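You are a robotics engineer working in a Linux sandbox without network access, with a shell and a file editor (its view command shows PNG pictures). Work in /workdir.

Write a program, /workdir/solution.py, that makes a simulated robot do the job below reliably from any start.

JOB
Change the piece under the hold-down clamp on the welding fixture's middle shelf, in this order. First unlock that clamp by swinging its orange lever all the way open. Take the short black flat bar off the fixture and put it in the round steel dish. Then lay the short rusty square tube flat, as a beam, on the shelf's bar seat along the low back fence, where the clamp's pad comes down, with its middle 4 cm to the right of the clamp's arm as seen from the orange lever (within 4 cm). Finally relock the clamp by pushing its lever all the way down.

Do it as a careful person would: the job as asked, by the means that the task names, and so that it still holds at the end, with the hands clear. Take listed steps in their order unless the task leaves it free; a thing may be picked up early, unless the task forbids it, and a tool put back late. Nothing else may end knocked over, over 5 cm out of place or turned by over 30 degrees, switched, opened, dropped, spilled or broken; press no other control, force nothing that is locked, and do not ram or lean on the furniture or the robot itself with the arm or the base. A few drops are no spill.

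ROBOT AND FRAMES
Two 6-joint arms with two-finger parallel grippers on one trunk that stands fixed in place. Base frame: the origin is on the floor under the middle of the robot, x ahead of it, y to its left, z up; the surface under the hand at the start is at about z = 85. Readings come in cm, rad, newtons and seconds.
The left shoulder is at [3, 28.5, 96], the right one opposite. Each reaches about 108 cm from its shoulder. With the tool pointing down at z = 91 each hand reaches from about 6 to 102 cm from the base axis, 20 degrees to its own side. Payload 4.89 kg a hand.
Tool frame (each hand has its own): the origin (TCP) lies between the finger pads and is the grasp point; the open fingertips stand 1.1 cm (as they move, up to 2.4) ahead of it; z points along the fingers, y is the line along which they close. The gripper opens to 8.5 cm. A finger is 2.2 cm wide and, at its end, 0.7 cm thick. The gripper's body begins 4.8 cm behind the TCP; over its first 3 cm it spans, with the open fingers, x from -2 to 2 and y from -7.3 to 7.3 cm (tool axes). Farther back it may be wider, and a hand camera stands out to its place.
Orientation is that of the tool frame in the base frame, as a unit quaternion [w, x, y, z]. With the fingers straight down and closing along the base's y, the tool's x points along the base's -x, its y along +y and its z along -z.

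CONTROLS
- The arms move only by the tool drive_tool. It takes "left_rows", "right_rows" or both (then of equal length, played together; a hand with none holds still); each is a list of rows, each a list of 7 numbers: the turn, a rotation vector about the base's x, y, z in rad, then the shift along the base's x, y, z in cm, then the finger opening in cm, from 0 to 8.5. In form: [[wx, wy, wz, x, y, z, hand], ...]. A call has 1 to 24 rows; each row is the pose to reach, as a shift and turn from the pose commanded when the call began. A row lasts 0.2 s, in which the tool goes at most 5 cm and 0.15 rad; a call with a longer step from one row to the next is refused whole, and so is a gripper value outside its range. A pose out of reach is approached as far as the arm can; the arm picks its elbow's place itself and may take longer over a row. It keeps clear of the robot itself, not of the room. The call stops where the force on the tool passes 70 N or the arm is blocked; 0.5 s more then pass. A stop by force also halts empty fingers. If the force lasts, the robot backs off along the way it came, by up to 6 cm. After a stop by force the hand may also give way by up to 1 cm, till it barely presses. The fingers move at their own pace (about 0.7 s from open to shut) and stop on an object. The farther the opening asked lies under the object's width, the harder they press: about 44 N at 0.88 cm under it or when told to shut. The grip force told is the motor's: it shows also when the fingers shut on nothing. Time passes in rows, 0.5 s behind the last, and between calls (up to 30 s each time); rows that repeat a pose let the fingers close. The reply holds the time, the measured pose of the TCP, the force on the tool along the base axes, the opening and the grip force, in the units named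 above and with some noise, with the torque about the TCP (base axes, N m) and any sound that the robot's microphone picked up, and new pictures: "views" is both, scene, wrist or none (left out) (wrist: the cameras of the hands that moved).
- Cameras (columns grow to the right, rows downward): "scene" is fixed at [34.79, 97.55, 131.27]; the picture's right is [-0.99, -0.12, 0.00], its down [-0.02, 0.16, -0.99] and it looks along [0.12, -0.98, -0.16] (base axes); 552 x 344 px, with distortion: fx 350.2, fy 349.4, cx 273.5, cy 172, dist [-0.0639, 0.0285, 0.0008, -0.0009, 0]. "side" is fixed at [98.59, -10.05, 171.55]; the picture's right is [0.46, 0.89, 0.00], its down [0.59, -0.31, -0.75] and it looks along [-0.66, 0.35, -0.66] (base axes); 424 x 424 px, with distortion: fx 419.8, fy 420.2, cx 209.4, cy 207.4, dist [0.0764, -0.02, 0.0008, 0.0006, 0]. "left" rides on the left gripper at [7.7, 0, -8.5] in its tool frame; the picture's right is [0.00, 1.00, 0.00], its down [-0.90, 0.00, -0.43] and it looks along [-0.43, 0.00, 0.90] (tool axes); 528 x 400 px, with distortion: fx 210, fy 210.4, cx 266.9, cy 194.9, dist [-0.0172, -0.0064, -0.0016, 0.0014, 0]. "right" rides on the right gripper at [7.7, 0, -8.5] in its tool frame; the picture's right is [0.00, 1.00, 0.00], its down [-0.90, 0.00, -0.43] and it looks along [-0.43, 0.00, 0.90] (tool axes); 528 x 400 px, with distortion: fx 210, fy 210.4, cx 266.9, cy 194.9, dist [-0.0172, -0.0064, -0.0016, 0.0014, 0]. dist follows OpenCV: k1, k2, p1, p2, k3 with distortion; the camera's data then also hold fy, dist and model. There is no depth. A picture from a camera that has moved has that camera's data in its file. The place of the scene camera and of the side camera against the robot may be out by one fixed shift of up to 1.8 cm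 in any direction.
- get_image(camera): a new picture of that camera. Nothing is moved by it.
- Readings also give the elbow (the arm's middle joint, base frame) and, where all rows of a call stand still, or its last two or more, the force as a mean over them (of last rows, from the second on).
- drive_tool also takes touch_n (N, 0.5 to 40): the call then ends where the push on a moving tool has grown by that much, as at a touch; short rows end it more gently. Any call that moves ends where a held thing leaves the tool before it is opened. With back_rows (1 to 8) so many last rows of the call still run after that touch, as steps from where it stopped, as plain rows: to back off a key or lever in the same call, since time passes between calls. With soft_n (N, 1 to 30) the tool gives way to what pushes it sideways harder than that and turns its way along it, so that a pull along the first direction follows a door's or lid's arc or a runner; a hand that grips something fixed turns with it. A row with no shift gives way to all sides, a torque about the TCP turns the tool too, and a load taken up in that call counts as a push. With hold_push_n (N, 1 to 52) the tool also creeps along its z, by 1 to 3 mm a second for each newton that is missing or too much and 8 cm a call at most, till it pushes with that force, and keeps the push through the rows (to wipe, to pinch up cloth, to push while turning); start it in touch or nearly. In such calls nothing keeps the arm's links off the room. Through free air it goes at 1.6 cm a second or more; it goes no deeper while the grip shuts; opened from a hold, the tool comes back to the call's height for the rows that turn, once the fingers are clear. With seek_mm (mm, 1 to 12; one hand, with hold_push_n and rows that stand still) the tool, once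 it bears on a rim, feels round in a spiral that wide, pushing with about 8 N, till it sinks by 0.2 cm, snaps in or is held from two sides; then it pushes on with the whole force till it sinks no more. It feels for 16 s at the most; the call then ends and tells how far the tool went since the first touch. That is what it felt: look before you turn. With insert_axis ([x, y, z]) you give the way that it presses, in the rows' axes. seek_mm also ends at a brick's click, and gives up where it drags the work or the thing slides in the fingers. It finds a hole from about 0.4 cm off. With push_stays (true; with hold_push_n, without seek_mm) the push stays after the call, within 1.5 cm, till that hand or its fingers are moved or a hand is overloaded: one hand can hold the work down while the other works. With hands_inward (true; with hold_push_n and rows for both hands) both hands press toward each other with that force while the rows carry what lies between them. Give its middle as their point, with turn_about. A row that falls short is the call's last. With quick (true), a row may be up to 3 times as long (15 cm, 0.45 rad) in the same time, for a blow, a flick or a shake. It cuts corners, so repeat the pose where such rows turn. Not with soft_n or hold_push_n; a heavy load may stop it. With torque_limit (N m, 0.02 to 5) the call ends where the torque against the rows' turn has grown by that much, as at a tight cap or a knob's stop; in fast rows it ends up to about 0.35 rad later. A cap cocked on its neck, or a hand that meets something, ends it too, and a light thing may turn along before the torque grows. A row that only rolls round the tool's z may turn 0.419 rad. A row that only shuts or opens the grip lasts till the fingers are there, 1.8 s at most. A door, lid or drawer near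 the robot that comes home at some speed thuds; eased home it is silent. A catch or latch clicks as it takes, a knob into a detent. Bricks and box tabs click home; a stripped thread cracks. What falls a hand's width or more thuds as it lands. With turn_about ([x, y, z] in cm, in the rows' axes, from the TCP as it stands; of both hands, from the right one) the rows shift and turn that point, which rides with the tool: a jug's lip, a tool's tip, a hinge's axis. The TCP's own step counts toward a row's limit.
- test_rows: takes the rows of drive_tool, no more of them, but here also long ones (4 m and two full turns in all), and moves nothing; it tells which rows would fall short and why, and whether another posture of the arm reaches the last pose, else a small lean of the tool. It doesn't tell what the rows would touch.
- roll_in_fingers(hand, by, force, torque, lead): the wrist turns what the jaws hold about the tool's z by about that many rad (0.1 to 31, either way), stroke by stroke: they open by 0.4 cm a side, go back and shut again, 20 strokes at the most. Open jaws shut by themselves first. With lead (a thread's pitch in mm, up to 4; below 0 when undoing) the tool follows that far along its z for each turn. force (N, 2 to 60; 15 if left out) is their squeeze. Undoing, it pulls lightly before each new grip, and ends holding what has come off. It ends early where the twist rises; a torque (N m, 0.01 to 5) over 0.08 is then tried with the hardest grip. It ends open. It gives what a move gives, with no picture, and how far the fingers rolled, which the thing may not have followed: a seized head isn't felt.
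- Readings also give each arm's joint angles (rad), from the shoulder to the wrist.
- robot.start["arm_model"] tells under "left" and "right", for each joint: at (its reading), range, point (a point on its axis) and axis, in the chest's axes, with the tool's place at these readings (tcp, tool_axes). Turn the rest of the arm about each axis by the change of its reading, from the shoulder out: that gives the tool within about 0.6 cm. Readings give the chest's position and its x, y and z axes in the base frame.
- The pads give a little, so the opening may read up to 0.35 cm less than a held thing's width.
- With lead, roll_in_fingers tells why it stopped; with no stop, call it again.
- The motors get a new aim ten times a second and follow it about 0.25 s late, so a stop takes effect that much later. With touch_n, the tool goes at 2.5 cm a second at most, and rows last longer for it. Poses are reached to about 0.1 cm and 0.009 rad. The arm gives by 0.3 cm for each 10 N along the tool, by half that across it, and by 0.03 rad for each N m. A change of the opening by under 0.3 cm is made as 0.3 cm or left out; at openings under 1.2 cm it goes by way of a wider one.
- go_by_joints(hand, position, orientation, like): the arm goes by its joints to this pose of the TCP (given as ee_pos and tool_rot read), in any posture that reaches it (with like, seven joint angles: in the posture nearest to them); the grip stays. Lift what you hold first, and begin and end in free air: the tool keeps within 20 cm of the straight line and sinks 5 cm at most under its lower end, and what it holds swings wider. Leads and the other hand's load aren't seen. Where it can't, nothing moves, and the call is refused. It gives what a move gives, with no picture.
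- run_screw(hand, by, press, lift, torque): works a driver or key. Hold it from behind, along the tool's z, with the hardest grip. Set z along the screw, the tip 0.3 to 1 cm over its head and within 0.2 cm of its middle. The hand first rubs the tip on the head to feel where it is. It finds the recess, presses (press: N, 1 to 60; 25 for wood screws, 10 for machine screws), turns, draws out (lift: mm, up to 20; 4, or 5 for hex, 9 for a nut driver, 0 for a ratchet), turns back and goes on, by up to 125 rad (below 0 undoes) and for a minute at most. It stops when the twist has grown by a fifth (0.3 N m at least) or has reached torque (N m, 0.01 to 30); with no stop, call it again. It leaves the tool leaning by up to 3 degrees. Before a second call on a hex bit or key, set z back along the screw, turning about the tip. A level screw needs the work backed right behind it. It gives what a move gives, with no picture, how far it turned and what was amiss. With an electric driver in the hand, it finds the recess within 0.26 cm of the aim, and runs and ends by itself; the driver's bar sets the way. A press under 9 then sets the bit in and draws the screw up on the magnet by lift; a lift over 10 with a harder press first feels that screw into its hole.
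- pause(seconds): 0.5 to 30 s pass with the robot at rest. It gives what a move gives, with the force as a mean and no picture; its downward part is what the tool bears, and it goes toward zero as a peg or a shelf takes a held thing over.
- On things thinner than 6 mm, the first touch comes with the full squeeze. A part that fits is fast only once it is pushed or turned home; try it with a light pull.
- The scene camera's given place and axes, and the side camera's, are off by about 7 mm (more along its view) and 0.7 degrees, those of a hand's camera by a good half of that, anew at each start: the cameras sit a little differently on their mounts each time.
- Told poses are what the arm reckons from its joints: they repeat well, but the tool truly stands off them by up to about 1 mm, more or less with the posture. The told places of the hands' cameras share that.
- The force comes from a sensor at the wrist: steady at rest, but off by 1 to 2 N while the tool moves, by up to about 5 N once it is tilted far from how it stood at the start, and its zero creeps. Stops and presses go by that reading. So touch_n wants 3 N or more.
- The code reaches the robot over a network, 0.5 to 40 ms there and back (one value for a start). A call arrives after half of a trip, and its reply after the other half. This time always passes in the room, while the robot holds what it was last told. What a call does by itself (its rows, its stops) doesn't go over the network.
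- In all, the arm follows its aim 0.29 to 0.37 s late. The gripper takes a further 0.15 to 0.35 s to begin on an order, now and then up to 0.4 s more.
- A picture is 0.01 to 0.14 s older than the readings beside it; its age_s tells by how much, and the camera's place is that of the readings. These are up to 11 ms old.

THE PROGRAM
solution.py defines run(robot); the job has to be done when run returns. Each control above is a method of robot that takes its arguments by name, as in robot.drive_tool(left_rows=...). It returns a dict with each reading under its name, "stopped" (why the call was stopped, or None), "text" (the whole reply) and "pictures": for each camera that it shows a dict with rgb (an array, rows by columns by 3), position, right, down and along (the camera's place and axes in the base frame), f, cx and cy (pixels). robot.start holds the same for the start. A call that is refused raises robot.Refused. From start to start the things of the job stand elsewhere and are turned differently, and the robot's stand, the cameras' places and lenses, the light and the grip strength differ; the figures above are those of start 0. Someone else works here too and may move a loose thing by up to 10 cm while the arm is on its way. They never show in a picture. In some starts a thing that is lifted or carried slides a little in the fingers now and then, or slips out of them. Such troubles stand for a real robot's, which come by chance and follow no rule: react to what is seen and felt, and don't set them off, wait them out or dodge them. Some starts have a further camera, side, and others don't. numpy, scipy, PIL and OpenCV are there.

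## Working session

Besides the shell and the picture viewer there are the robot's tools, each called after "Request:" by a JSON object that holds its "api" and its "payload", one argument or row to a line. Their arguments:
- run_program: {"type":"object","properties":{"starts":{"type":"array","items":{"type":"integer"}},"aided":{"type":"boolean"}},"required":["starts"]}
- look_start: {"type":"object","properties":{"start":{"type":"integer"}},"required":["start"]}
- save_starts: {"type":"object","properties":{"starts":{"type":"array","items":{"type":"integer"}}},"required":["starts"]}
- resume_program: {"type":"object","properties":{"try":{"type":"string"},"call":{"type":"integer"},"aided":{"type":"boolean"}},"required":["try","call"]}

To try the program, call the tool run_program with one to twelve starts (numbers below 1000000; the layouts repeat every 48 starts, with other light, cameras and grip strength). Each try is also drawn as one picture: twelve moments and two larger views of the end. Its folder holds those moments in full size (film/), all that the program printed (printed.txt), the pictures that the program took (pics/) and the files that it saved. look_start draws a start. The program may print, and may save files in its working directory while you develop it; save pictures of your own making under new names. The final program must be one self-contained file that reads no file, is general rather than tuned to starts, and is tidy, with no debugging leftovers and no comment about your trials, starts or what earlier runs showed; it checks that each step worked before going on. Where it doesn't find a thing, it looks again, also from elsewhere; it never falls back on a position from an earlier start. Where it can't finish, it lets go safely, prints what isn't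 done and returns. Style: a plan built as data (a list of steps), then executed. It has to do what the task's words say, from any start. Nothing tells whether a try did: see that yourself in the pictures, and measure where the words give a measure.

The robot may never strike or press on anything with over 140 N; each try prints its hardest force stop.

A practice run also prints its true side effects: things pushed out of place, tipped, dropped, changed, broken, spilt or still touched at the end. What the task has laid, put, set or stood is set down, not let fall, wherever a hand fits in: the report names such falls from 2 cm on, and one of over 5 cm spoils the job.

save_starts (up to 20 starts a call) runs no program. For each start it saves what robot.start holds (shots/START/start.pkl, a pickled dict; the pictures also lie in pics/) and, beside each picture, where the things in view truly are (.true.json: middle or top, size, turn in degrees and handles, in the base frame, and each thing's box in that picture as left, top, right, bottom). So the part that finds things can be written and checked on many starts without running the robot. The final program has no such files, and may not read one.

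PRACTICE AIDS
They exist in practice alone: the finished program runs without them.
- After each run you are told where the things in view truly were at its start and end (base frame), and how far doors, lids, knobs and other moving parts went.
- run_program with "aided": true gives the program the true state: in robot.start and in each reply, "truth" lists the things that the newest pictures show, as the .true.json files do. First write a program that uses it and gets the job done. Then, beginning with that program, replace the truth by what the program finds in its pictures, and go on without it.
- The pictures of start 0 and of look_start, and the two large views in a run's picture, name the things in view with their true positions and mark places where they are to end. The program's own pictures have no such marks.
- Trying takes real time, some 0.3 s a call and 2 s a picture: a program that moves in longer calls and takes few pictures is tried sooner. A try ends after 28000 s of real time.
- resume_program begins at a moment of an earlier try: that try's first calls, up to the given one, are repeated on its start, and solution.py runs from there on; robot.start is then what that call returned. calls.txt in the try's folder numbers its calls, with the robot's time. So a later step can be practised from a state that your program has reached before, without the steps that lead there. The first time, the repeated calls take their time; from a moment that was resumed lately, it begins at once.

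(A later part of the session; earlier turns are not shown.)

```bash
cd /workdir && cat dev/parts/a_head.py dev/parts/b_arm.py
```

```text
"""Change the piece under the hold-down clamp on the welding fixture's middle shelf.

The job is the list PLAN at the end of this file.  Lengths are in cm and angles in degrees,
joint angles excepted; a pose is a 4 x 4 matrix in the base frame.  The clamp's frame has its
origin on the lever's pivot, x along the clamp's arm, y to the left and z up.  A piece's frame
has its origin in the piece's middle and x along its length.
"""
import copy
import itertools
from collections import namedtuple
from contextlib import suppress

import cv2
import numpy as np
from scipy import ndimage
from scipy.optimize import least_squares
from scipy.spatial.distance import cdist
from scipy.spatial.transform import Rotation

# ------------------------------------------------------------------ the shapes of things

Piece = namedtuple("Piece", "name size pose")
BAR = Piece("flat bar", np.array([12.0, 3.2, 1.2]), None)
TUBE = Piece("square tube", np.array([12.0, 2.5, 2.5]), None)

TABLE_Z = 85.0
HOLE_PITCH, HOLE_RADIUS = 5.0, 0.8
DISH_RIM, DISH_HEIGHT, DISH_FLOOR = 7.4, 4.2, 6.4
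DISH_SEAT_Z = 2.0       # the bar is longer than the floor is wide and bears on the wall this high up

# In the clamp's frame.
TABLE_TOP, TABLE_FRONT, TABLE_RIGHT, TABLE_LEFT = -34.1, -30.0, -55.0, 45.0
PLATE_TOP, PLATE_FRONT = -32.9, 0.85
SHELF_TOP, SHELF_FRONT, SHELF_BACK, SHELF_RIGHT, SHELF_LEFT = -6.8, -5.55, 15.0, -8.15, 6.6
FENCE_FACE, FENCE_RIGHT, FENCE_LEFT, FENCE_TOP = 11.9, -4.7, 7.4, -1.75
HANDLE_MIDDLE, HANDLE_SIZE = np.array([-9.05, 0.0, -2.7]), np.array([6.6, 1.2, 2.0])
LEVER_SHUT, LEVER_OPEN = 0.0, 58.0
TUBE_OFFSET = -4.0

# Boxes as (x from, x to, y from, y to, z from, z to).
FIXTURE_BOXES = [
    (-200, 200, -200, 200, -60, TABLE_TOP),
    (PLATE_FRONT - 0.2, 19, -43.3, 47.3, TABLE_TOP, PLATE_TOP),
    *((x - 1.25, x + 1.25, y - 1.25, y + 1.25, PLATE_TOP, -30.1)                # pins in the base plate
      for x, y in ((2.7, -16.3), (12.7, -11.3), (2.7, 23.7), (12.7, 18.7))),
    (2.7, 15, -2.9, 9.2, PLATE_TOP, -31.1),                                   # flanges on it
    (7, 20, -42, -30, PLATE_TOP, -31), (6.5, 20, 38.5, 50, PLATE_TOP, -31),
    (SHELF_FRONT, SHELF_BACK, SHELF_RIGHT - 0.5, SHELF_LEFT, -7.8, SHELF_TOP),
    (FENCE_FACE, 12.5, FENCE_RIGHT - 0.8, FENCE_LEFT, SHELF_TOP, FENCE_TOP),
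    (-4.7, 3.3, -1.6, 1.6, SHELF_TOP, 1.0),                                 # the clamp's body
    (7, 12.5, -0.5, 5, TABLE_TOP, -7.8),                                    # the shelf's leg
    (-3.6, 23, -33, -20, -16, -14), (-3.9, 23, 20.5, 33.5, -16, -14),       # side shelves
    (8.5, 14, -29, -23.5, TABLE_TOP, -16), (8.5, 14, 25, 30.5, TABLE_TOP, -16),
    (9.5, 15, -40.5, -35, TABLE_TOP, 12), (9.5, 15, 40, 45.5, TABLE_TOP, 12),   # tall posts
    (7.5, 15, -50, -24, 11, 27), (7.5, 15, 26.5, 52, 11, 27),               # their heads
    (3.5, 8, -50, -24.5, 17, 22), (3, 8, 27, 52, 12.5, 22),                 # and clamps
    (-29, -15, -71, -57.5, TABLE_TOP, -27), (0, 45, -68, -53, TABLE_TOP, -28),  # spare stock
]
# What would pass for a piece's edge, or hide a piece: on the table and the base plate, and on the shelf.
LOW_CLUTTER = FIXTURE_BOXES[2:] + [(PLATE_FRONT - 0.3, PLATE_FRONT + 0.3, -43, 47, TABLE_TOP, PLATE_TOP)]
SHELF_CLUTTER = [
    *((SHELF_FRONT, SHELF_BACK, y - 0.2, y + 0.2, -7.6, SHELF_TOP) for y in (SHELF_RIGHT, SHELF_LEFT)),
    (SHELF_FRONT - 0.2, SHELF_FRONT + 0.2, SHELF_RIGHT, SHELF_LEFT, -7.6, SHELF_TOP),
    (-5.2, 3, -2.5, 2.5, SHELF_TOP, -6.4), (-4.7, 3.3, -1, 1, SHELF_TOP, 0),
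]
SHUT_CLAMP_BOXES = [(-12.4, -4, -0.7, 0.7, -3.8, -1.0), (1, 11.8, -1.2, 1.2, -4.5, 1.5)]
OPEN_CLAMP_BOXES = [(-10, -5.5, -0.7, 0.7, 4.5, 10), (-7.5, 0, -1.5, 1.5, -1, 5.5),
                    (-0.5, 4.5, -1.2, 1.2, -2, 9), (0, 7.5, -1.0, 1.0, 5, 9)]
MAST_BOXES = [(-12, 3, -5, 5, 60, 150), (-12, 10, -10, 10, 138, 162)]       # in the base frame


class Trouble(Exception):
    """Something did not go as meant; the step it happened in may be tried again."""


class NoWay(Trouble):
    """No free way was found for an arm, and it has not moved."""


# ------------------------------------------------------------------ poses

def shift(x=0.0, y=0.0, z=0.0):
    pose = np.eye(4)
    pose[:3, 3] = x, y, z
    return pose


def turn(axis, degrees):
    pose = np.eye(4)
    pose[:3, :3] = Rotation.from_euler(axis, degrees, degrees=True).as_matrix()
    return pose


def apply(pose, points):
    """Points (n x 3) carried by one pose or by a stack of poses."""
    return np.asarray(points, float) @ np.swapaxes(pose[..., :3, :3], -1, -2) + pose[..., None, :3, 3]


def relative(frame, pose):
    return np.linalg.inv(frame) @ pose


def heading(pose):
    return np.degrees(np.arctan2(pose[1, 0], pose[0, 0]))


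def gap(first, second):
    """Distance and angle between two poses, or between two stacks of them."""
    cosine = (np.sum(first[..., :3, :3] * second[..., :3, :3], axis=(-1, -2)) - 1) / 2
    return (np.linalg.norm(first[..., :3, 3] - second[..., :3, 3], axis=-1),
            np.degrees(np.arccos(np.clip(cosine, -1, 1))))


def between(first, second, shares):
    """Poses on the straight way from one pose to another."""
    shares = np.asarray(shares, float)[:, None]
    spin = Rotation.from_matrix(second[:3, :3] @ first[:3, :3].T).as_rotvec()
    poses = np.tile(np.eye(4), (len(shares), 1, 1))
    poses[:, :3, :3] = Rotation.from_rotvec(shares * spin).as_matrix() @ first[:3, :3]
    poses[:, :3, 3] = first[:3, 3] + shares * (second[:3, 3] - first[:3, 3])
    return poses


def corners(piece):
    return apply(piece.pose, list(itertools.product(*zip(-piece.size / 2, piece.size / 2))))


def resting(piece, pose, floor):
    """The pose, raised or lowered until the piece's lowest corner is at the height floor."""
    return shift(z=floor - corners(piece._replace(pose=pose))[:, 2].min()) @ pose


DOWN = turn("y", 180)       # fingers down, the camera looking ahead along x


# ------------------------------------------------------------------ the arm

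HOME = np.array([33.0, 48.0, 134.0])        # where the left hand waits; the right one opposite
FINGER_HALF_WIDTH = 1.1
STANCE_WEIGHTS = np.array([1, 1, 1, 20, 20, 10])    # the way in cm for a unit step of each part of a stance


def finger_reach(opening):
    """How far the fingertips stand ahead of the TCP; they swing on links 5.7 cm long."""
    return np.sqrt(5.7 ** 2 - (opening / 2 - 0.55) ** 2) - 3.27


def hand_balls(opening, fingers=True):
    """Balls (x, y, z, radius in the tool frame) that cover the hand and its camera."""
    half, tip = opening / 2, finger_reach(opening)
    balls = [(0, 0, -10.5, 3.9), (0, 0, -13.5, 3.9), (0, 0, -6.5, 2.3), (8.3, 0, -9.6, 2.3),
             (5.3, 0, -11, 1.3), (-4.1, 0, -8.8, 1.3), (-4.1, 0, -10.6, 1.3)]
    for side in (-1, 1):
        balls += [(0, side * 2.6, -6.5, 2.0), (0, side * (4.2 + 0.3 * half), -6.3, 1.8)]
        if fingers:
            balls += [(0, side * (half + 1.5), tip - 5.0, 1.6)]
            balls += [(x, side * (half + 0.35), tip - z, 0.35)
                      for x in (-0.8, 0, 0.8) for z in (0.3, 1.1, 1.9, 2.7, 3.5)]
    return np.array(balls, float)


def piece_balls(piece):
    """Balls that cover a piece."""
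    length, width, height = piece.size
    spots = [(x, y, 0) for x in np.linspace(-1, 1, 7) * (length - height) / 2
             for y in {(width - height) / 2, (height - width) / 2}]
    return np.column_stack([apply(piece.pose, spots), np.full(len(spots), 0.65 * height)])


class Linkage:
    """One arm's kinematics, with the elbow up; the right arm is the left one's mirror image.

    A stance is the TCP's x, y and z with the wrist's pitch, bend and roll.  Between two stances
    the TCP goes straight and the wrist stays within its range.
    """

    SPARE_REACH, SPARE_TURN = 0.35, 0.1
    INNER_BALLS = 28        # the balls of the shoulder, the upper arm and the forearm come first

    def __init__(self, start, side):
        model = start["arm_model"][side]
        points, joints = np.array(model["point"]), [0, 1, 3, 4, 5, 6]
        across = np.array(model["axis"][1])

        def planar(first, second):
            return np.linalg.norm(np.cross(points[second] - points[first], across))

        self.sign = np.array([1.0, 1.0 if side == "left" else -1.0, 1.0])
        self.base = points[0] + start["chest position"]
        self.upper, self.fore = planar(1, 3), planar(3, 4)
        self.offset = abs((points[5] - points[0]) @ across)
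        self.link = abs((points[6] - points[5]) @ model["axis"][5])
        self.tool = abs((model["tcp"] - points[5]) @ model["axis"][6])
        self.limits = np.array(model["range"])[joints]
        self.limits[4] = np.radians([14, 166])      # clear of the wrist's singular postures

    def joints(self, poses, spare=1.0):
        """Joint angles for a stack of tool poses; NaN where they leave less than that much to spare."""
        x, z = poses[:, :3, 0] * self.sign, poses[:, :3, 2] * self.sign
        wrist = (poses[:, :3, 3] - self.base) * self.sign - self.tool * z
        with np.errstate(invalid="ignore"):
            out = np.sqrt(wrist[:, 0] ** 2 + wrist[:, 1] ** 2 - self.offset ** 2)
        swing = np.arctan2(wrist[:, 1], wrist[:, 0]) + np.arctan2(self.offset, out)
        cos, sin = np.cos(swing), np.sin(swing)
        pitch = np.arctan2(z[:, 0] * cos + z[:, 1] * sin, -z[:, 2])
        link = np.column_stack([cos * np.cos(pitch), sin * np.cos(pitch), np.sin(pitch)])
        out, up = out - self.link * np.cos(pitch), wrist[:, 2] - self.link * np.sin(pitch)
        span = np.hypot(out, up)
        elbow = np.arccos(np.clip((span ** 2 - self.upper ** 2 - self.fore ** 2)
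                                  / (2 * self.upper * self.fore), -1, 1))
        shoulder = np.arctan2(out, up) - np.arctan2(self.fore * np.sin(elbow),
                                                    self.upper + self.fore * np.cos(elbow))
        angles = np.column_stack([
            -swing, shoulder, elbow, pitch + shoulder + elbow,
            np.arccos(np.clip(z[:, 0] * sin - z[:, 1] * cos, -1, 1)),
            np.arctan2(np.sum(np.cross(link, x) * z, axis=1), -np.sum(link * x, axis=1))])
        left = np.minimum(angles - self.limits[:, 0], self.limits[:, 1] - angles).min(axis=1) / self.SPARE_TURN
        left = np.minimum(left, (self.upper + self.fore - span) / self.SPARE_REACH)
        angles[~(np.minimum(left, (out + self.link * np.cos(pitch)) / 12) > spare)] = np.nan
        return angles

    def stances(self, poses):
        angles = self.joints(poses, -np.inf)
        return np.column_stack([poses[:, :3, 3], angles[:, 3] - angles[:, 1] - angles[:, 2], angles[:, 4:]])

    def poses(self, stances):
        x, y, _ = ((stances[:, :3] - self.base) * self.sign).T
        aside = (self.offset + self.tool * np.cos(stances[:, 4])) / np.hypot(x, y)
        swing = np.arctan2(y, x) + np.arcsin(np.clip(aside, -1, 1))
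        poses = self.posture(np.column_stack([-swing, 0 * x, 0 * x, stances[:, 3:]]))[0]
        poses[:, :3, 3] = stances[:, :3]
        return poses

    def posture(self, angles):
        """For a stack of joint angles: the tool poses, and balls that cover the links."""
        swing, shoulder, elbow, wrist_1, wrist_2, roll = (angles[:, [k]] for k in range(6))
        up = np.array([0.0, 0.0, 1.0])
        out = np.hstack([np.cos(swing), -np.sin(swing), 0 * swing])
        inward = np.cross(out, up)
        pitch = wrist_1 - shoulder - elbow
        link = np.cos(pitch) * out + np.sin(pitch) * up
        z = np.sin(wrist_2) * (np.sin(pitch) * out - np.cos(pitch) * up) + np.cos(wrist_2) * inward
        x = -np.cos(roll) * link + np.sin(roll) * np.cross(z, link)
        knee = self.upper * (np.sin(shoulder) * out + np.cos(shoulder) * up)
        end = knee + self.fore * (np.sin(shoulder + elbow) * out + np.cos(shoulder + elbow) * up)
        cuff = end + self.offset * inward
        wrist = cuff + self.link * link
        rods = [(0 * out, 13.8 * inward, 6.2, 3), (13.8 * inward, knee + 13.8 * inward, 5.3, 8),
                (knee + 14.7 * inward, knee + 2.7 * inward, 5.7, 3),
                (knee + 0.7 * inward, end + 0.09 * (end - knee) + 0.7 * inward, 4.0, 14),
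                (end - 1.3 * inward, cuff, 4.2, 6), (cuff - link, wrist + link, 4.2, 5),
                (wrist - 2 * z, wrist + 8 * z, 4.2, 5)]
        centres = np.stack([a + (b - a) * s for a, b, _, n in rods for s in np.linspace(0, 1, n)], axis=1)
        radii = np.concatenate([np.full(n, radius) for _, _, radius, n in rods])
        poses = np.tile(np.eye(4), (len(angles), 1, 1))
        poses[:, :3, 0], poses[:, :3, 2] = x * self.sign, z * self.sign
        poses[:, :3, 1] = np.cross(poses[:, :3, 2], poses[:, :3, 0])
        poses[:, :3, 3] = self.base + (wrist + self.tool * z) * self.sign
        return poses, self.base + centres * self.sign, radii


class Arm:
    """Drives one arm and keeps its readings."""

    def __init__(self, robot, side):
        self.robot, self.side = robot, side
        self.linkage = Linkage(robot.start, side)
        self.mount = np.eye(4)      # correction of the camera's pose, found by calibration
        self.table_tone = np.array([4.5, 0.06])     # how bright and how red the table is to that camera
        self.load = None            # the piece held, with its pose in the tool frame
        self.home = shift(*HOME * self.linkage.sign) @ DOWN
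        self.read(robot.start)
        self.aim, self.opening = self.pose, min(self.width, 8.5)

    def read(self, reply):
        w, x, y, z = reply[self.side + "_tool_rot"]
        self.pose = shift(*reply[self.side + "_ee_pos"])
        self.pose[:3, :3] = Rotation.from_quat([x, y, z, w]).as_matrix()
        self.width = reply[self.side + "_grip_width"]

    def play(self, poses, **options):
        """One call through the poses; tells why it was stopped, or None."""
        rows = [[*Rotation.from_matrix(pose[:3, :3] @ self.aim[:3, :3].T).as_rotvec().tolist(),
                 *(pose[:3, 3] - self.aim[:3, 3]).tolist(), float(self.opening)] for pose in poses]
        try:
            reply = self.robot.drive_tool(**{self.side + "_rows": rows}, **options)
        except self.robot.Refused as refusal:
            raise Trouble(f"a move was refused: {refusal}") from refusal
        self.read(reply)
        self.aim = self.pose if reply["stopped"] else poses[-1]
        return reply["stopped"]

    @staticmethod
    def effort(curve):
        """Shares of a curve of poses, and the way in cm up to each; a turn counts as way too."""
        shares = np.linspace(0, 1, 41)
        poses = curve(shares)
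        distance, angle = gap(poses[:-1], poses[1:])
        return shares, np.concatenate([[0], np.cumsum(np.maximum(distance, angle / 1.9) + 1e-6)])

    def sweep(self, curve, pace):
        """Through free air along curve(shares), easing in and out, at most pace cm a row."""
        shares, way = self.effort(curve)
        calls = int(way[-1] / pace // 15) + 1
        count = int(np.ceil(1.5 * way[-1] / pace / calls))
        time = np.arange(1, count + 1) / count
        for call in range(calls):
            poses = list(curve(np.interp((call + time * time * (3 - 2 * time)) / calls * way[-1], way, shares)))
            stopped = self.play(poses + poses[-1:])
            if stopped:
                raise Trouble(f"the {self.side} arm was held up: {stopped}")
        if gap(self.pose, self.aim)[0] > 0.25:
            self.play([self.aim] * 4)
        if gap(self.pose, self.aim)[0] > 1.0:
            self.aim = self.pose
            raise Trouble(f"the {self.side} arm fell short of its aim")

    def glide(self, target, pace=2.5):
        start = self.aim
        self.sweep(lambda shares: between(start, target, shares), pace)

    def feel_along(self, curve, newtons, pace):
        """Along a short curve in one call, unless something is touched; tells whether it was."""
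        count = int(np.clip(np.ceil(self.effort(curve)[1][-1] / pace), 2, 22))
        poses = list(curve(np.arange(1, count + 1) / count))
        return bool(self.play(poses + poses[-1:] * 2, touch_n=newtons))

    def feel(self, target, newtons=6.0, pace=0.5):
        start = self.aim
        return self.feel_along(lambda shares: between(start, target, shares), newtons, pace)

    def rub(self, step, newtons):
        """Presses down with a force, and keeps that up while it goes a level step (x, y)."""
        shares = np.clip(np.arange(-2, 22) / 20, 0, 1)
        self.play(between(self.aim, shift(*step) @ self.aim, shares),
                  hold_push_n=newtons, insert_axis=[0, 0, -1], touch_n=newtons + 15)

    def set_fingers(self, opening):
        widening, self.opening = opening > self.opening, opening
        self.play([self.aim])
        self.play([self.aim] * 3)
        if widening:        # on letting go the robot stays where it stands
            self.aim = self.pose

    def look(self):
        picture = self.robot.get_image(camera=self.side)["pictures"][self.side]
        return View(picture, self)


# ------------------------------------------------------------------ keeping clear

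def box_distance(points, boxes):
    """From each point to the nearest of the boxes; negative inside one."""
    boxes = np.asarray(boxes, np.float32).reshape(-1, 3, 2)
    points = points.astype(np.float32)[..., None, :]
    outside = np.maximum(boxes[..., 0] - points, points - boxes[..., 1])
    distance = np.linalg.norm(np.maximum(outside, 0), axis=-1) + np.minimum(outside.max(axis=-1), 0)
    return distance.min(axis=-1)


def ball_distance(points, balls):
    """From each point to the nearest of the balls."""
    distances = cdist(points.reshape(-1, 3), balls[:, :3]) - balls[:, 3]
    return distances.min(axis=1, initial=100.0).reshape(points.shape[:-1])


def grow_trees(ends, advance, lowest, rounds):
    """A way between two stances, from trees grown out of both until they meet; or None."""
    random = np.random.default_rng(0)
    trees = [[[end]] for end in ends]       # each tree is a list of the ways from its root

    def grow(tree, aim):
        way = tree[np.linalg.norm((np.array([way[-1] for way in tree]) - aim) * STANCE_WEIGHTS, axis=1).argmin()]
        end = advance(way[-1], aim)
        if not np.allclose(end, way[-1]):
            way = way + [end]
            tree.append(way)
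        return way

    for count in range(rounds):
        side = count % 2
        aim = ends[0] + random.uniform(size=2).repeat(3) * (ends[1] - ends[0])
        aim += random.normal(size=6) * min(5 + count / 10, 14) / STANCE_WEIGHTS
        aim[0] = max(aim[0], lowest)
        first = grow(trees[side], aim if count else ends[1])
        second = grow(trees[1 - side], first[-1])
        if np.allclose(first[-1], second[-1]):
            return (first + second[-2::-1])[::-1 if side else 1]
    return None


def shorten(way, advance):
    """Leaves out the corners of a way that can be spared, and draws the others in."""
    for share in (0.5, 0.5, 0.25):
        index = 1
        while index < len(way) - 1:
            before, corner, after = way[index - 1:index + 2]
            drawn_in = corner + share * ((before + after) / 2 - corner)
            if np.allclose(advance(before, after), after):
                del way[index]
                continue
            if np.allclose(advance(before, drawn_in), drawn_in) and np.allclose(advance(drawn_in, after), after):
                way[index] = drawn_in
            index += 1
    return way


class Room:
    """What stands around the arms, and ways between it.  One arm works while the other is home."""

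    MARGIN = 3.0
    SWING = 10.0        # how far a piece would reach down if it swung round between the fingers

    def __init__(self, arms):
        self.arms = arms
        self.clamp = None           # the clamp's frame
        self.lever = LEVER_SHUT     # the lever's angle; None while it is not known
        self.dish = None            # the pose of the dish's foot
        self.pieces = {}            # the pieces that lie somewhere, by name

    def local(self, pose):
        return relative(self.clamp, pose)

    def on_shelf(self, pose):
        return self.local(pose)[2, 3] > SHELF_TOP - 3

    def in_dish(self, pose):
        return self.dish is not None and gap(pose, self.dish @ shift(z=DISH_SEAT_Z))[0] < 2.8

    def over_dish(self, pose):
        return self.dish is not None and np.hypot(*(pose - self.dish)[:2, 3]) < DISH_RIM

    def clamp_boxes(self):
        return ((SHUT_CLAMP_BOXES if self.lever != LEVER_OPEN else [])
                + (OPEN_CLAMP_BOXES if self.lever != LEVER_SHUT else []))

    def boxes(self):
        return FIXTURE_BOXES + self.clamp_boxes()

    def fixture_distance(self, points, boxes=None):
        return box_distance(apply(np.linalg.inv(self.clamp), points), boxes or self.boxes())

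    def loose_balls(self, skip=None):
        balls = [piece_balls(piece) for piece in self.pieces.values() if piece.name != skip]
        if self.dish is not None:
            ring = np.linspace(0, 2 * np.pi, 40, endpoint=False)
            for radius, height in ((DISH_FLOOR + 0.6, 1.2), (DISH_FLOOR + 0.8, 2.4), (DISH_RIM, DISH_HEIGHT - 0.4)):
                spots = np.column_stack([np.cos(ring), np.sin(ring), 0 * ring]) * radius + [0, 0, height]
                balls.append(np.column_stack([apply(self.dish, spots), np.full(len(ring), 0.5)]))
        return np.vstack(balls + [np.empty((0, 4))])

    def waiting_balls(self, arm):
        """Balls round the other arm as it stands at home."""
        other = self.arms[arm is self.arms[0]]
        _, centres, radii = other.linkage.posture(other.linkage.joints(other.home[None]))
        hand = hand_balls(8.5)
        return np.column_stack([np.vstack([centres[0], apply(other.home, hand[:, :3])]),
                                np.concatenate([radii, hand[:, 3]]) + 2])

    def clearance(self, arm, angles, opening=None, load=None, fingers=True, skip=None, boxes=None):
        """For each set of joint angles the least free space round the arm; -100 if out of reach.

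        A place counts as tight where the load, if it swung down, would sweep a loose thing along.
        """
        result, valid = np.full(len(angles), -100.0), ~np.isnan(angles).any(axis=1)
        if not valid.any():
            return result
        poses, links, link_radii = arm.linkage.posture(angles[valid])
        carried = hand_balls(max(arm.width, arm.opening) if opening is None else opening, fingers)
        if load is not None:
            carried = np.vstack([carried, piece_balls(load)])
        hand, inner = apply(poses, carried[:, :3]), Linkage.INNER_BALLS
        own = np.linalg.norm(hand[:, :, None] - links[:, None, :inner], axis=-1) - link_radii[:inner]
        points, radii = np.hstack([links, hand])[:, 3:], np.concatenate([link_radii, carried[:, 3]])[3:]
        loose = self.loose_balls(skip)
        free = np.minimum(box_distance(points, MAST_BOXES),
                          ball_distance(points, np.vstack([loose, self.waiting_balls(arm)])))
        if self.clamp is not None:
            free = np.minimum(free, self.fixture_distance(points, boxes))
        free = np.minimum((free - radii).min(axis=1), (own.min(axis=2) - carried[:, 3]).min(axis=1) + 1.0)
        if load is not None:
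            swung = np.maximum(apply(poses, piece_balls(load)[:, :3]) - (0, 0, self.SWING), (-np.inf, -np.inf, TABLE_Z))
            free = np.minimum(free, np.maximum(ball_distance(swung, loose).min(axis=1), 1.0))
        result[valid] = free
        return result

    def free_at(self, arm, poses, **hand):
        return self.clearance(arm, arm.linkage.joints(np.asarray(poses)), **hand)

    def free_along(self, arm, poses, **hand):
        """The least clearance on straight ways through the tool poses."""
        way = [poses[0][None]] + [between(a, b, np.linspace(0, 1, int(gap(a, b)[0] / 2.0) + 2)[1:])
                                  for a, b in zip(poses, poses[1:])]
        angles = arm.linkage.joints(np.concatenate(way))
        if np.isnan(angles).any() or np.abs(np.diff(angles, axis=0)).max(initial=0) > 1.0:
            return -100.0
        return self.clearance(arm, angles, **hand).min()

    def route(self, arm, target):
        """The stances of a free way from where the arm is to the target, or None.

        A piece is carried no nearer to the table's edge than it is at either end of its way.
        """
        linkage, poses = arm.linkage, np.array([arm.aim, target])
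        ends = linkage.stances(poses)
        at_ends = self.clearance(arm, linkage.joints(poses, -np.inf), load=arm.load)

        def advance(first, last):
            """The last free stance on the straight way between two."""
            way = np.linspace(first, last, int(np.linalg.norm((last - first) * STANCE_WEIGHTS) / 2.5) + 2)[1:]
            away = np.linalg.norm((way[:, None] - ends) * STANCE_WEIGHTS, axis=-1)
            needed = np.minimum(margin, (at_ends - 0.3 + 0.1 * np.maximum(away - 3, 0)).min(axis=1))
            angles = linkage.joints(linkage.poses(way), spare=0.3)
            for begin in range(0, len(way), 10):
                free = self.clearance(arm, angles[begin:begin + 10], load=arm.load) > needed[begin:begin + 10]
                if not free.all():
                    return np.vstack([first, way])[begin + free.argmin()]
            return last

        if not at_ends[1] > 0:
            return None
        for margin, back, rounds in ((self.MARGIN, 0, 200), (self.MARGIN / 2, 0, 200), (self.MARGIN / 2, 15, 600)):
            way = grow_trees(ends, advance, ends[:, 0].min() - back if arm.load else 0, rounds)
            if way is not None:
                return shorten(way, advance)
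        return None

    def travel(self, arm, target):
        """Moves the hand through free air to the target, once the other arm is home."""
        other = self.arms[arm is self.arms[0]]
        arm.aim = arm.pose
        way = self.route(arm, target)
        if way is None:
            raise NoWay(f"there is no free way for the {arm.side} arm")
        if target is not arm.home and gap(other.pose, other.home)[0] > 2:
            self.travel(other, other.home)
        for a, b in zip(way, way[1:]):
            arm.sweep(lambda shares: arm.linkage.poses(a + shares[:, None] * (b - a)), 3.0 if arm.load else 4.0)
```

```bash
cd /workdir && cat dev/parts/f_job.py
```

```text
# ------------------------------------------------------------------ the job

class Cell:
    """The robot at the fixture, and what it can do there."""

    def __init__(self, robot):
        self.room = Room([Arm(robot, "left"), Arm(robot, "right")])
        self.eyes, self.planner = Eyes(robot, self.room), Planner(self.room)
        self.attempts = 0       # how often it was tried to set down the piece in the hand

    # ---- the lever

    def lever_grip(self, angle, tilt):
        return (self.room.clamp @ turn("y", angle) @ shift(-10.5, 0, HANDLE_MIDDLE[2])
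                @ turn("y", -tilt) @ DOWN @ shift(z=-0.3))

    def choose_lever_grip(self):
        """The arm, and the hand's tilt against the lever, that leave most room all through the swing."""
        options = []
        for (extra, arm), tilt in itertools.product(enumerate(self.room.arms), range(48, 91, 6)):
            ends = [self.lever_grip(angle, tilt) @ shift(z=-7) for angle in (LEVER_SHUT, LEVER_OPEN)]
            arc = [self.lever_grip(angle, tilt) for angle in np.linspace(LEVER_SHUT - 5, LEVER_OPEN + 5, 9)]
            free = self.room.free_along(arm, ends[:1] + arc + ends[1:], opening=4.0, boxes=FIXTURE_BOXES)
            if free > BODY_SPACE:
                options.append((10 * extra + 0.05 * abs(tilt - 60) - min(free, 2.0), tilt, arm))
        if not options:
            raise Trouble("the lever is out of reach")
        _, tilt, arm = min(options, key=lambda option: option[0])
        return arm, tilt

    def swing_lever(self, goal):
        """Grips the orange handle and takes it round its pivot until it bears on its stop."""
        room = self.room
        start, (arm, tilt) = room.lever, self.choose_lever_grip()
        onward = 1 if goal == LEVER_OPEN else -1

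        def arc(first, last):
            return lambda shares: np.array([self.lever_grip(first + share * (last - first), tilt)
                                            for share in shares])

        arm.opening = 4.0
        room.travel(arm, self.lever_grip(start, tilt) @ shift(z=-7))
        room.lever = None
        try:
            if arm.feel(self.lever_grip(start, tilt)):
                raise Trouble("the hand touched something on its way to the lever")
            arm.set_fingers(0.0)
            if abs(arm.width - HANDLE_SIZE[1]) > 0.5:
                raise Trouble("the fingers did not close on the lever")
            near = goal - 4 * onward
            if (near - start) * onward > 0 and arm.feel_along(arc(start, near), 40.0, 0.5):
                raise Trouble("the lever is too stiff to go on")
            arm.feel_along(arc(near, goal + 6 * onward), 12.0, 0.1)
        finally:
            arm.set_fingers(4.0)
            arm.feel(arm.aim @ shift(z=-7), 15.0)

    def lever_is(self, goal):
        return self.eyes.lever_angle() == goal

    # ---- the pieces

    def take(self, piece, move):
        """Closes the fingers on a piece; returns the piece as last seen."""
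        room, arm, hold = self.room, move.arm, move.hold
        way = self.planner.way_in(piece.pose @ hold.grip, loaded=False)
        arm.opening = hold.width + TAKING_GAP
        room.travel(arm, way[0])
        if way[0][2, 2] < -0.5:
            score, seen = find_piece([arm.look()], piece, room, reach=6)
            if score > CLEAR:
                self.eyes.note(piece, seen)
            if score < FAINT or gap(seen.pose, piece.pose)[0] > 1.0 or gap(seen.pose, piece.pose)[1] > 8:
                raise Trouble(f"the {piece.name} is not where it was")
            piece, way = seen, self.planner.way_in(seen.pose @ hold.grip, loaded=False)
            arm.glide(way[0])
        try:
            if any(arm.feel(pose) for pose in way[1:]):
                raise Trouble(f"the hand touched something on its way to the {piece.name}")
            arm.set_fingers(0.0)
            if not hold.width - 0.45 < arm.width < hold.width + 0.3:
                raise Trouble(f"the fingers did not close squarely on the {piece.name}")
        except Trouble:
            self.let_go(arm, hold.width + TAKING_GAP, way[-1])
            raise
        return piece

    def let_go(self, arm, opening, tool):
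        """Opens the fingers and draws the empty hand out from its place at a piece."""
        arm.load = None
        arm.set_fingers(opening)
        for pose in self.planner.way_out(arm, tool, loaded=False):
            arm.feel(pose, 15.0)

    def push(self, piece, push):
        """Pushes a piece along the shelf with the shut fingers."""
        arm, (above, behind, pushed, backed_off, clear) = push
        arm.opening = 0.0
        self.room.travel(arm, above)
        if arm.feel(behind):
            arm.feel(above, 15.0)
            raise Trouble(f"the hand touched something on its way to the {piece.name}")
        arm.feel(pushed, 15.0, 0.3)
        way = (arm.pose - behind)[:3, 3]
        moved = way * (1 - PUSH_RUN_UP / max(np.linalg.norm(way), PUSH_RUN_UP))
        self.eyes.note(piece, piece._replace(pose=shift(*moved) @ piece.pose))
        short = shift(*(arm.pose - pushed)[:3, 3])
        for pose in (backed_off, clear):
            arm.feel(short @ pose, 15.0)

    def drag(self, piece, drag):
        """Bears on a piece with the shut fingers and slides it over what it lies on."""
        arm, (above, on, dragged, clear) = drag
        arm.opening = 0.0
        self.room.travel(arm, above)
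        if arm.feel(shift(z=1.2) @ on) or not arm.feel(shift(z=-0.7) @ on, 5.0, 0.12):
            arm.feel(above, 15.0)
            raise Trouble(f"the fingers did not come to bear on the {piece.name}")
        start = arm.pose
        arm.rub((dragged - on)[:2, 3], 20.0)
        self.eyes.note(piece, piece._replace(pose=shift(*(arm.pose - start)[:2, 3]) @ piece.pose))
        arm.feel(shift(*(clear - dragged)[:3, 3]) @ arm.aim, 30.0)

    def lift(self, piece, move):
        arm = move.arm
        piece = self.take(piece, move)
        self.eyes.note(piece, None)
        arm.load, self.attempts = piece._replace(pose=np.linalg.inv(move.hold.grip)), 0
        self.draw_out(arm, piece.pose @ move.hold.grip)

    def draw_out(self, arm, tool):
        """Takes the hand out from a piece's place: with the piece, or straight back if that has slipped."""
        name, way = arm.load.name, self.planner.way_out(arm, tool, loaded=True)
        caught = self.still_holds(arm) and any(arm.feel(pose, 25.0) for pose in way)
        if not self.still_holds(arm):
            arm.feel(arm.aim @ shift(z=-5), 15.0)
            raise Trouble(f"the {name} has to be taken again")
        if caught:
            raise Trouble(f"the {name} caught on something")

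    def set_down(self, move):
        """Carries the piece in the hand to its spot and lowers it until it is borne."""
        room, planner, arm, spot = self.room, self.planner, move.arm, move.spot
        name, self.attempts = arm.load.name, self.attempts + 1
        room.travel(arm, planner.way_in(spot @ np.linalg.inv(arm.load.pose), loaded=True)[0])
        view = arm.look()
        arm.load = fit_held(view, arm.load)
        if room.in_dish(spot):
            before, room.dish = room.dish, find_dish([view], room)
            if room.dish is None or gap(before, room.dish)[0] > 1.0:
                raise Trouble("the dish is not where it was")
            spot = room.dish @ relative(before, spot)
        tool = spot @ np.linalg.inv(arm.load.pose)
        way = planner.way_in(tool, loaded=True)
        aside = room.clamp[:3, 0] * (-0.6 if room.on_shelf(spot) else 0.0)
        try:
            if any(arm.feel(pose) for pose in way[:-1]):
                if self.attempts < 5:       # if that happens everywhere, it is the piece that hangs down
                    raise Trouble(f"the {name} touched something on its way down")
            elif not any(arm.feel(shift(*aside + (0, 0, z)) @ tool, 5.0, 0.12) for z in (0.5, -2.2)):
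                raise Trouble(f"nothing bears the {name} where it should lie")
            if room.in_dish(spot) and arm.pose[2, 3] > tool[2, 3] + 1.2 and self.attempts == 1:
                raise Trouble(f"the {name} seems to bear on the dish's rim")
            if room.on_shelf(spot):
                arm.glide(shift(z=0.15) @ arm.aim)
                arm.feel(shift(*-1.7 * aside) @ arm.aim, 5.0, 0.1)
                arm.glide(shift(*0.15 * aside - (0, 0, 0.1)) @ arm.aim)
        except Trouble:
            self.draw_out(arm, tool)
            raise
        self.eyes.note(arm.load, arm.load._replace(pose=arm.pose @ arm.load.pose))
        self.let_go(arm, move.hold.width + LEAVING_GAP, arm.aim)

    def still_holds(self, arm):
        if arm.load is not None:
            arm.play([arm.aim] * 3)
            if arm.width < self.planner.hold_of(arm.load).width - 0.6:
                print(f"The {arm.load.name} slipped out of the {arm.side} hand.")
                arm.load = None
        return arm.load is not None

    def holder(self):
        """The arm that holds a piece, if any does."""
        return next((arm for arm in self.room.arms if self.still_holds(arm)), None)

    def unload(self, arm, spots_for):
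        """Sets the held piece down on one of its spots; on the table if it cannot get there in this grip.

        If it has turned so that the fingertips stand out below it, these come to bear instead.
        """
        planner = self.planner
        held, hold = arm.load._replace(pose=arm.pose @ arm.load.pose), planner.hold_of(arm.load)
        choices = [(spots_for, 0.0), (spots_for, 0.4)] if self.attempts < 3 else []
        for spots, rise in choices + [(planner.table_spots, rise) for rise in (0.0, 0.5, 1.2)]:
            raised = [(cost, shift(z=rise) @ pose) for cost, pose in spots(held)]
            move = raised and planner.best_spot(arm, held, hold, raised, arm.pose)
            if move:
                return self.set_down(move)
        raise Trouble(f"there is no place to set the {held.name} down")

    def bring(self, name, spots_for, push_for):
        """Makes the next move that takes a piece toward its goal: a push, a carry or a drag."""
        planner, arm, piece = self.planner, self.holder(), self.room.pieces.get(name)
        if arm is not None:
            return self.unload(arm, spots_for)
        if piece is None:
            raise Trouble(f"the {name} has to be found again")
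        self.eyes.tried.append(piece)
        spots = spots_for(piece)
        move = planner.best_move(piece, spots)
        distance = push_for(piece, move) if self.room.on_shelf(piece.pose) else 0.0
        push = abs(distance) > 0.5 and planner.best_push(piece, np.clip(distance, -6, 6))
        if push:
            return self.push(piece, push)
        move = move or planner.best_relay(piece, spots)
        if move:
            self.lift(piece, move)
            return self.set_down(move)
        drag = planner.best_drag(piece)
        if drag is None:
            raise Trouble(f"no hand can get at the {name} where it lies")
        return self.drag(piece, drag)

    def over_the_edge(self, piece, move):
        """A piece that no hand can get at is pushed so far that its end stands out over the shelf's side."""
        return 0.0 if move else min(SHELF_RIGHT + 1.55 - self.room.local(piece.pose)[1, 3], 0.0)

    # ---- the bar

    def bring_bar(self):
        if self.room.dish is None:
            self.eyes.locate_dish()
        self.bring(BAR.name, self.planner.dish_spots, self.over_the_edge)

    def bar_in_dish(self):
        bar = None if self.holder() else self.eyes.locate(BAR)
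        return bar is not None and self.room.in_dish(bar.pose)

    # ---- the tube

    def seat_error(self, tube, slack=1.0):
        """How far the tube is from its place along the fence; None unless it lies flat along it."""
        error = relative(self.planner.seat(TUBE), tube.pose)
        along_fence = max(np.abs(error[1:3, 3])) < 0.6 * slack and abs(error[0, 0]) > np.cos(np.radians(5 * slack))
        return error[0, 3] if along_fence else None

    def along_the_fence(self, tube, move):
        """A tube that lies along the fence is pushed the rest of its way."""
        error = self.seat_error(tube)
        return self.over_the_edge(tube, move) if error is None else -error - PUSH_SLACK * np.sign(error)

    def bring_tube(self):
        self.bring(TUBE.name, self.planner.seat_spots, self.along_the_fence)

    def tube_seated(self, slack=1.0):
        tube = None if self.holder() else self.eyes.locate(TUBE)
        error = None if tube is None else self.seat_error(tube, slack)
        return error is not None and abs(error) < 0.9 * slack

    # ---- the end

    def all_in_place(self):
        """The shut clamp hides a part of the tube, whose place can then be judged only roughly."""
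        return self.tube_seated(slack=3.0) and self.bar_in_dish()

    def withdraw(self):
        for arm in self.room.arms:
            self.room.travel(arm, arm.home)

    def withdrawn(self):
        return all(gap(arm.pose, arm.home)[0] < 2 for arm in self.room.arms)

    def give_up(self):
        """Sets down whatever is held and takes the hands away, as far as that can be done."""
        for arm in self.room.arms:
            for _ in range(3):
                try:
                    if self.still_holds(arm):
                        self.unload(arm, self.planner.table_spots)
                    self.room.travel(arm, arm.home)
                    break
                except Trouble as trouble:
                    print(f"While withdrawing: {trouble}.")


# A step acts until it is seen to be done; if its tries run out, the plan goes on from the step named in back.
Step = namedtuple("Step", "what act done tries back", defaults=[None])

PLAN = [
    Step("find the fixture", lambda cell: cell.eyes.find_fixture(), lambda cell: cell.eyes.measured, 4),
    Step("unlock the middle clamp", lambda cell: cell.swing_lever(LEVER_OPEN),
         lambda cell: cell.lever_is(LEVER_OPEN), 4),
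    Step("put the flat bar in the dish", Cell.bring_bar, Cell.bar_in_dish, 20),
    Step("lay the tube on the bar seat", Cell.bring_tube, Cell.tube_seated, 20),
    Step("relock the middle clamp", lambda cell: cell.swing_lever(LEVER_SHUT),
         lambda cell: cell.lever_is(LEVER_SHUT), 2, back="unlock the middle clamp"),
    Step("see that both pieces are still in place", None, Cell.all_in_place, 0, back="unlock the middle clamp"),
    Step("take the hands away", Cell.withdraw, Cell.withdrawn, 2),
]
SETBACKS = 2        # how often the plan may go back


def carry_out(cell, step):
    """Checks whether the step is done, and acts while it is not and tries are left."""
    cell.planner.doubt = 0.0
    for left in range(step.tries, -1, -1):
        try:
            if step.done(cell):
                return True
            if left:
                step.act(cell)
                cell.planner.doubt += 0.15
        except Trouble as trouble:
            print(f"Trying to {step.what}: {trouble}.")
            cell.planner.doubt += 0.4
    return False


def run(robot):
    cell, names = Cell(robot), [step.what for step in PLAN]
    index, setbacks = 0, 0
    while index < len(PLAN):
        step = PLAN[index]
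        if carry_out(cell, step):
            print(f"Done: {step.what}.")
            index += 1
        elif step.back and setbacks < SETBACKS:
            print(f"Could not {step.what}; going back to {step.back}.")
            index, setbacks = names.index(step.back), setbacks + 1
        else:
            cell.give_up()
            print(f"Not done: {'; '.join(names[index:])}.")
            return
```

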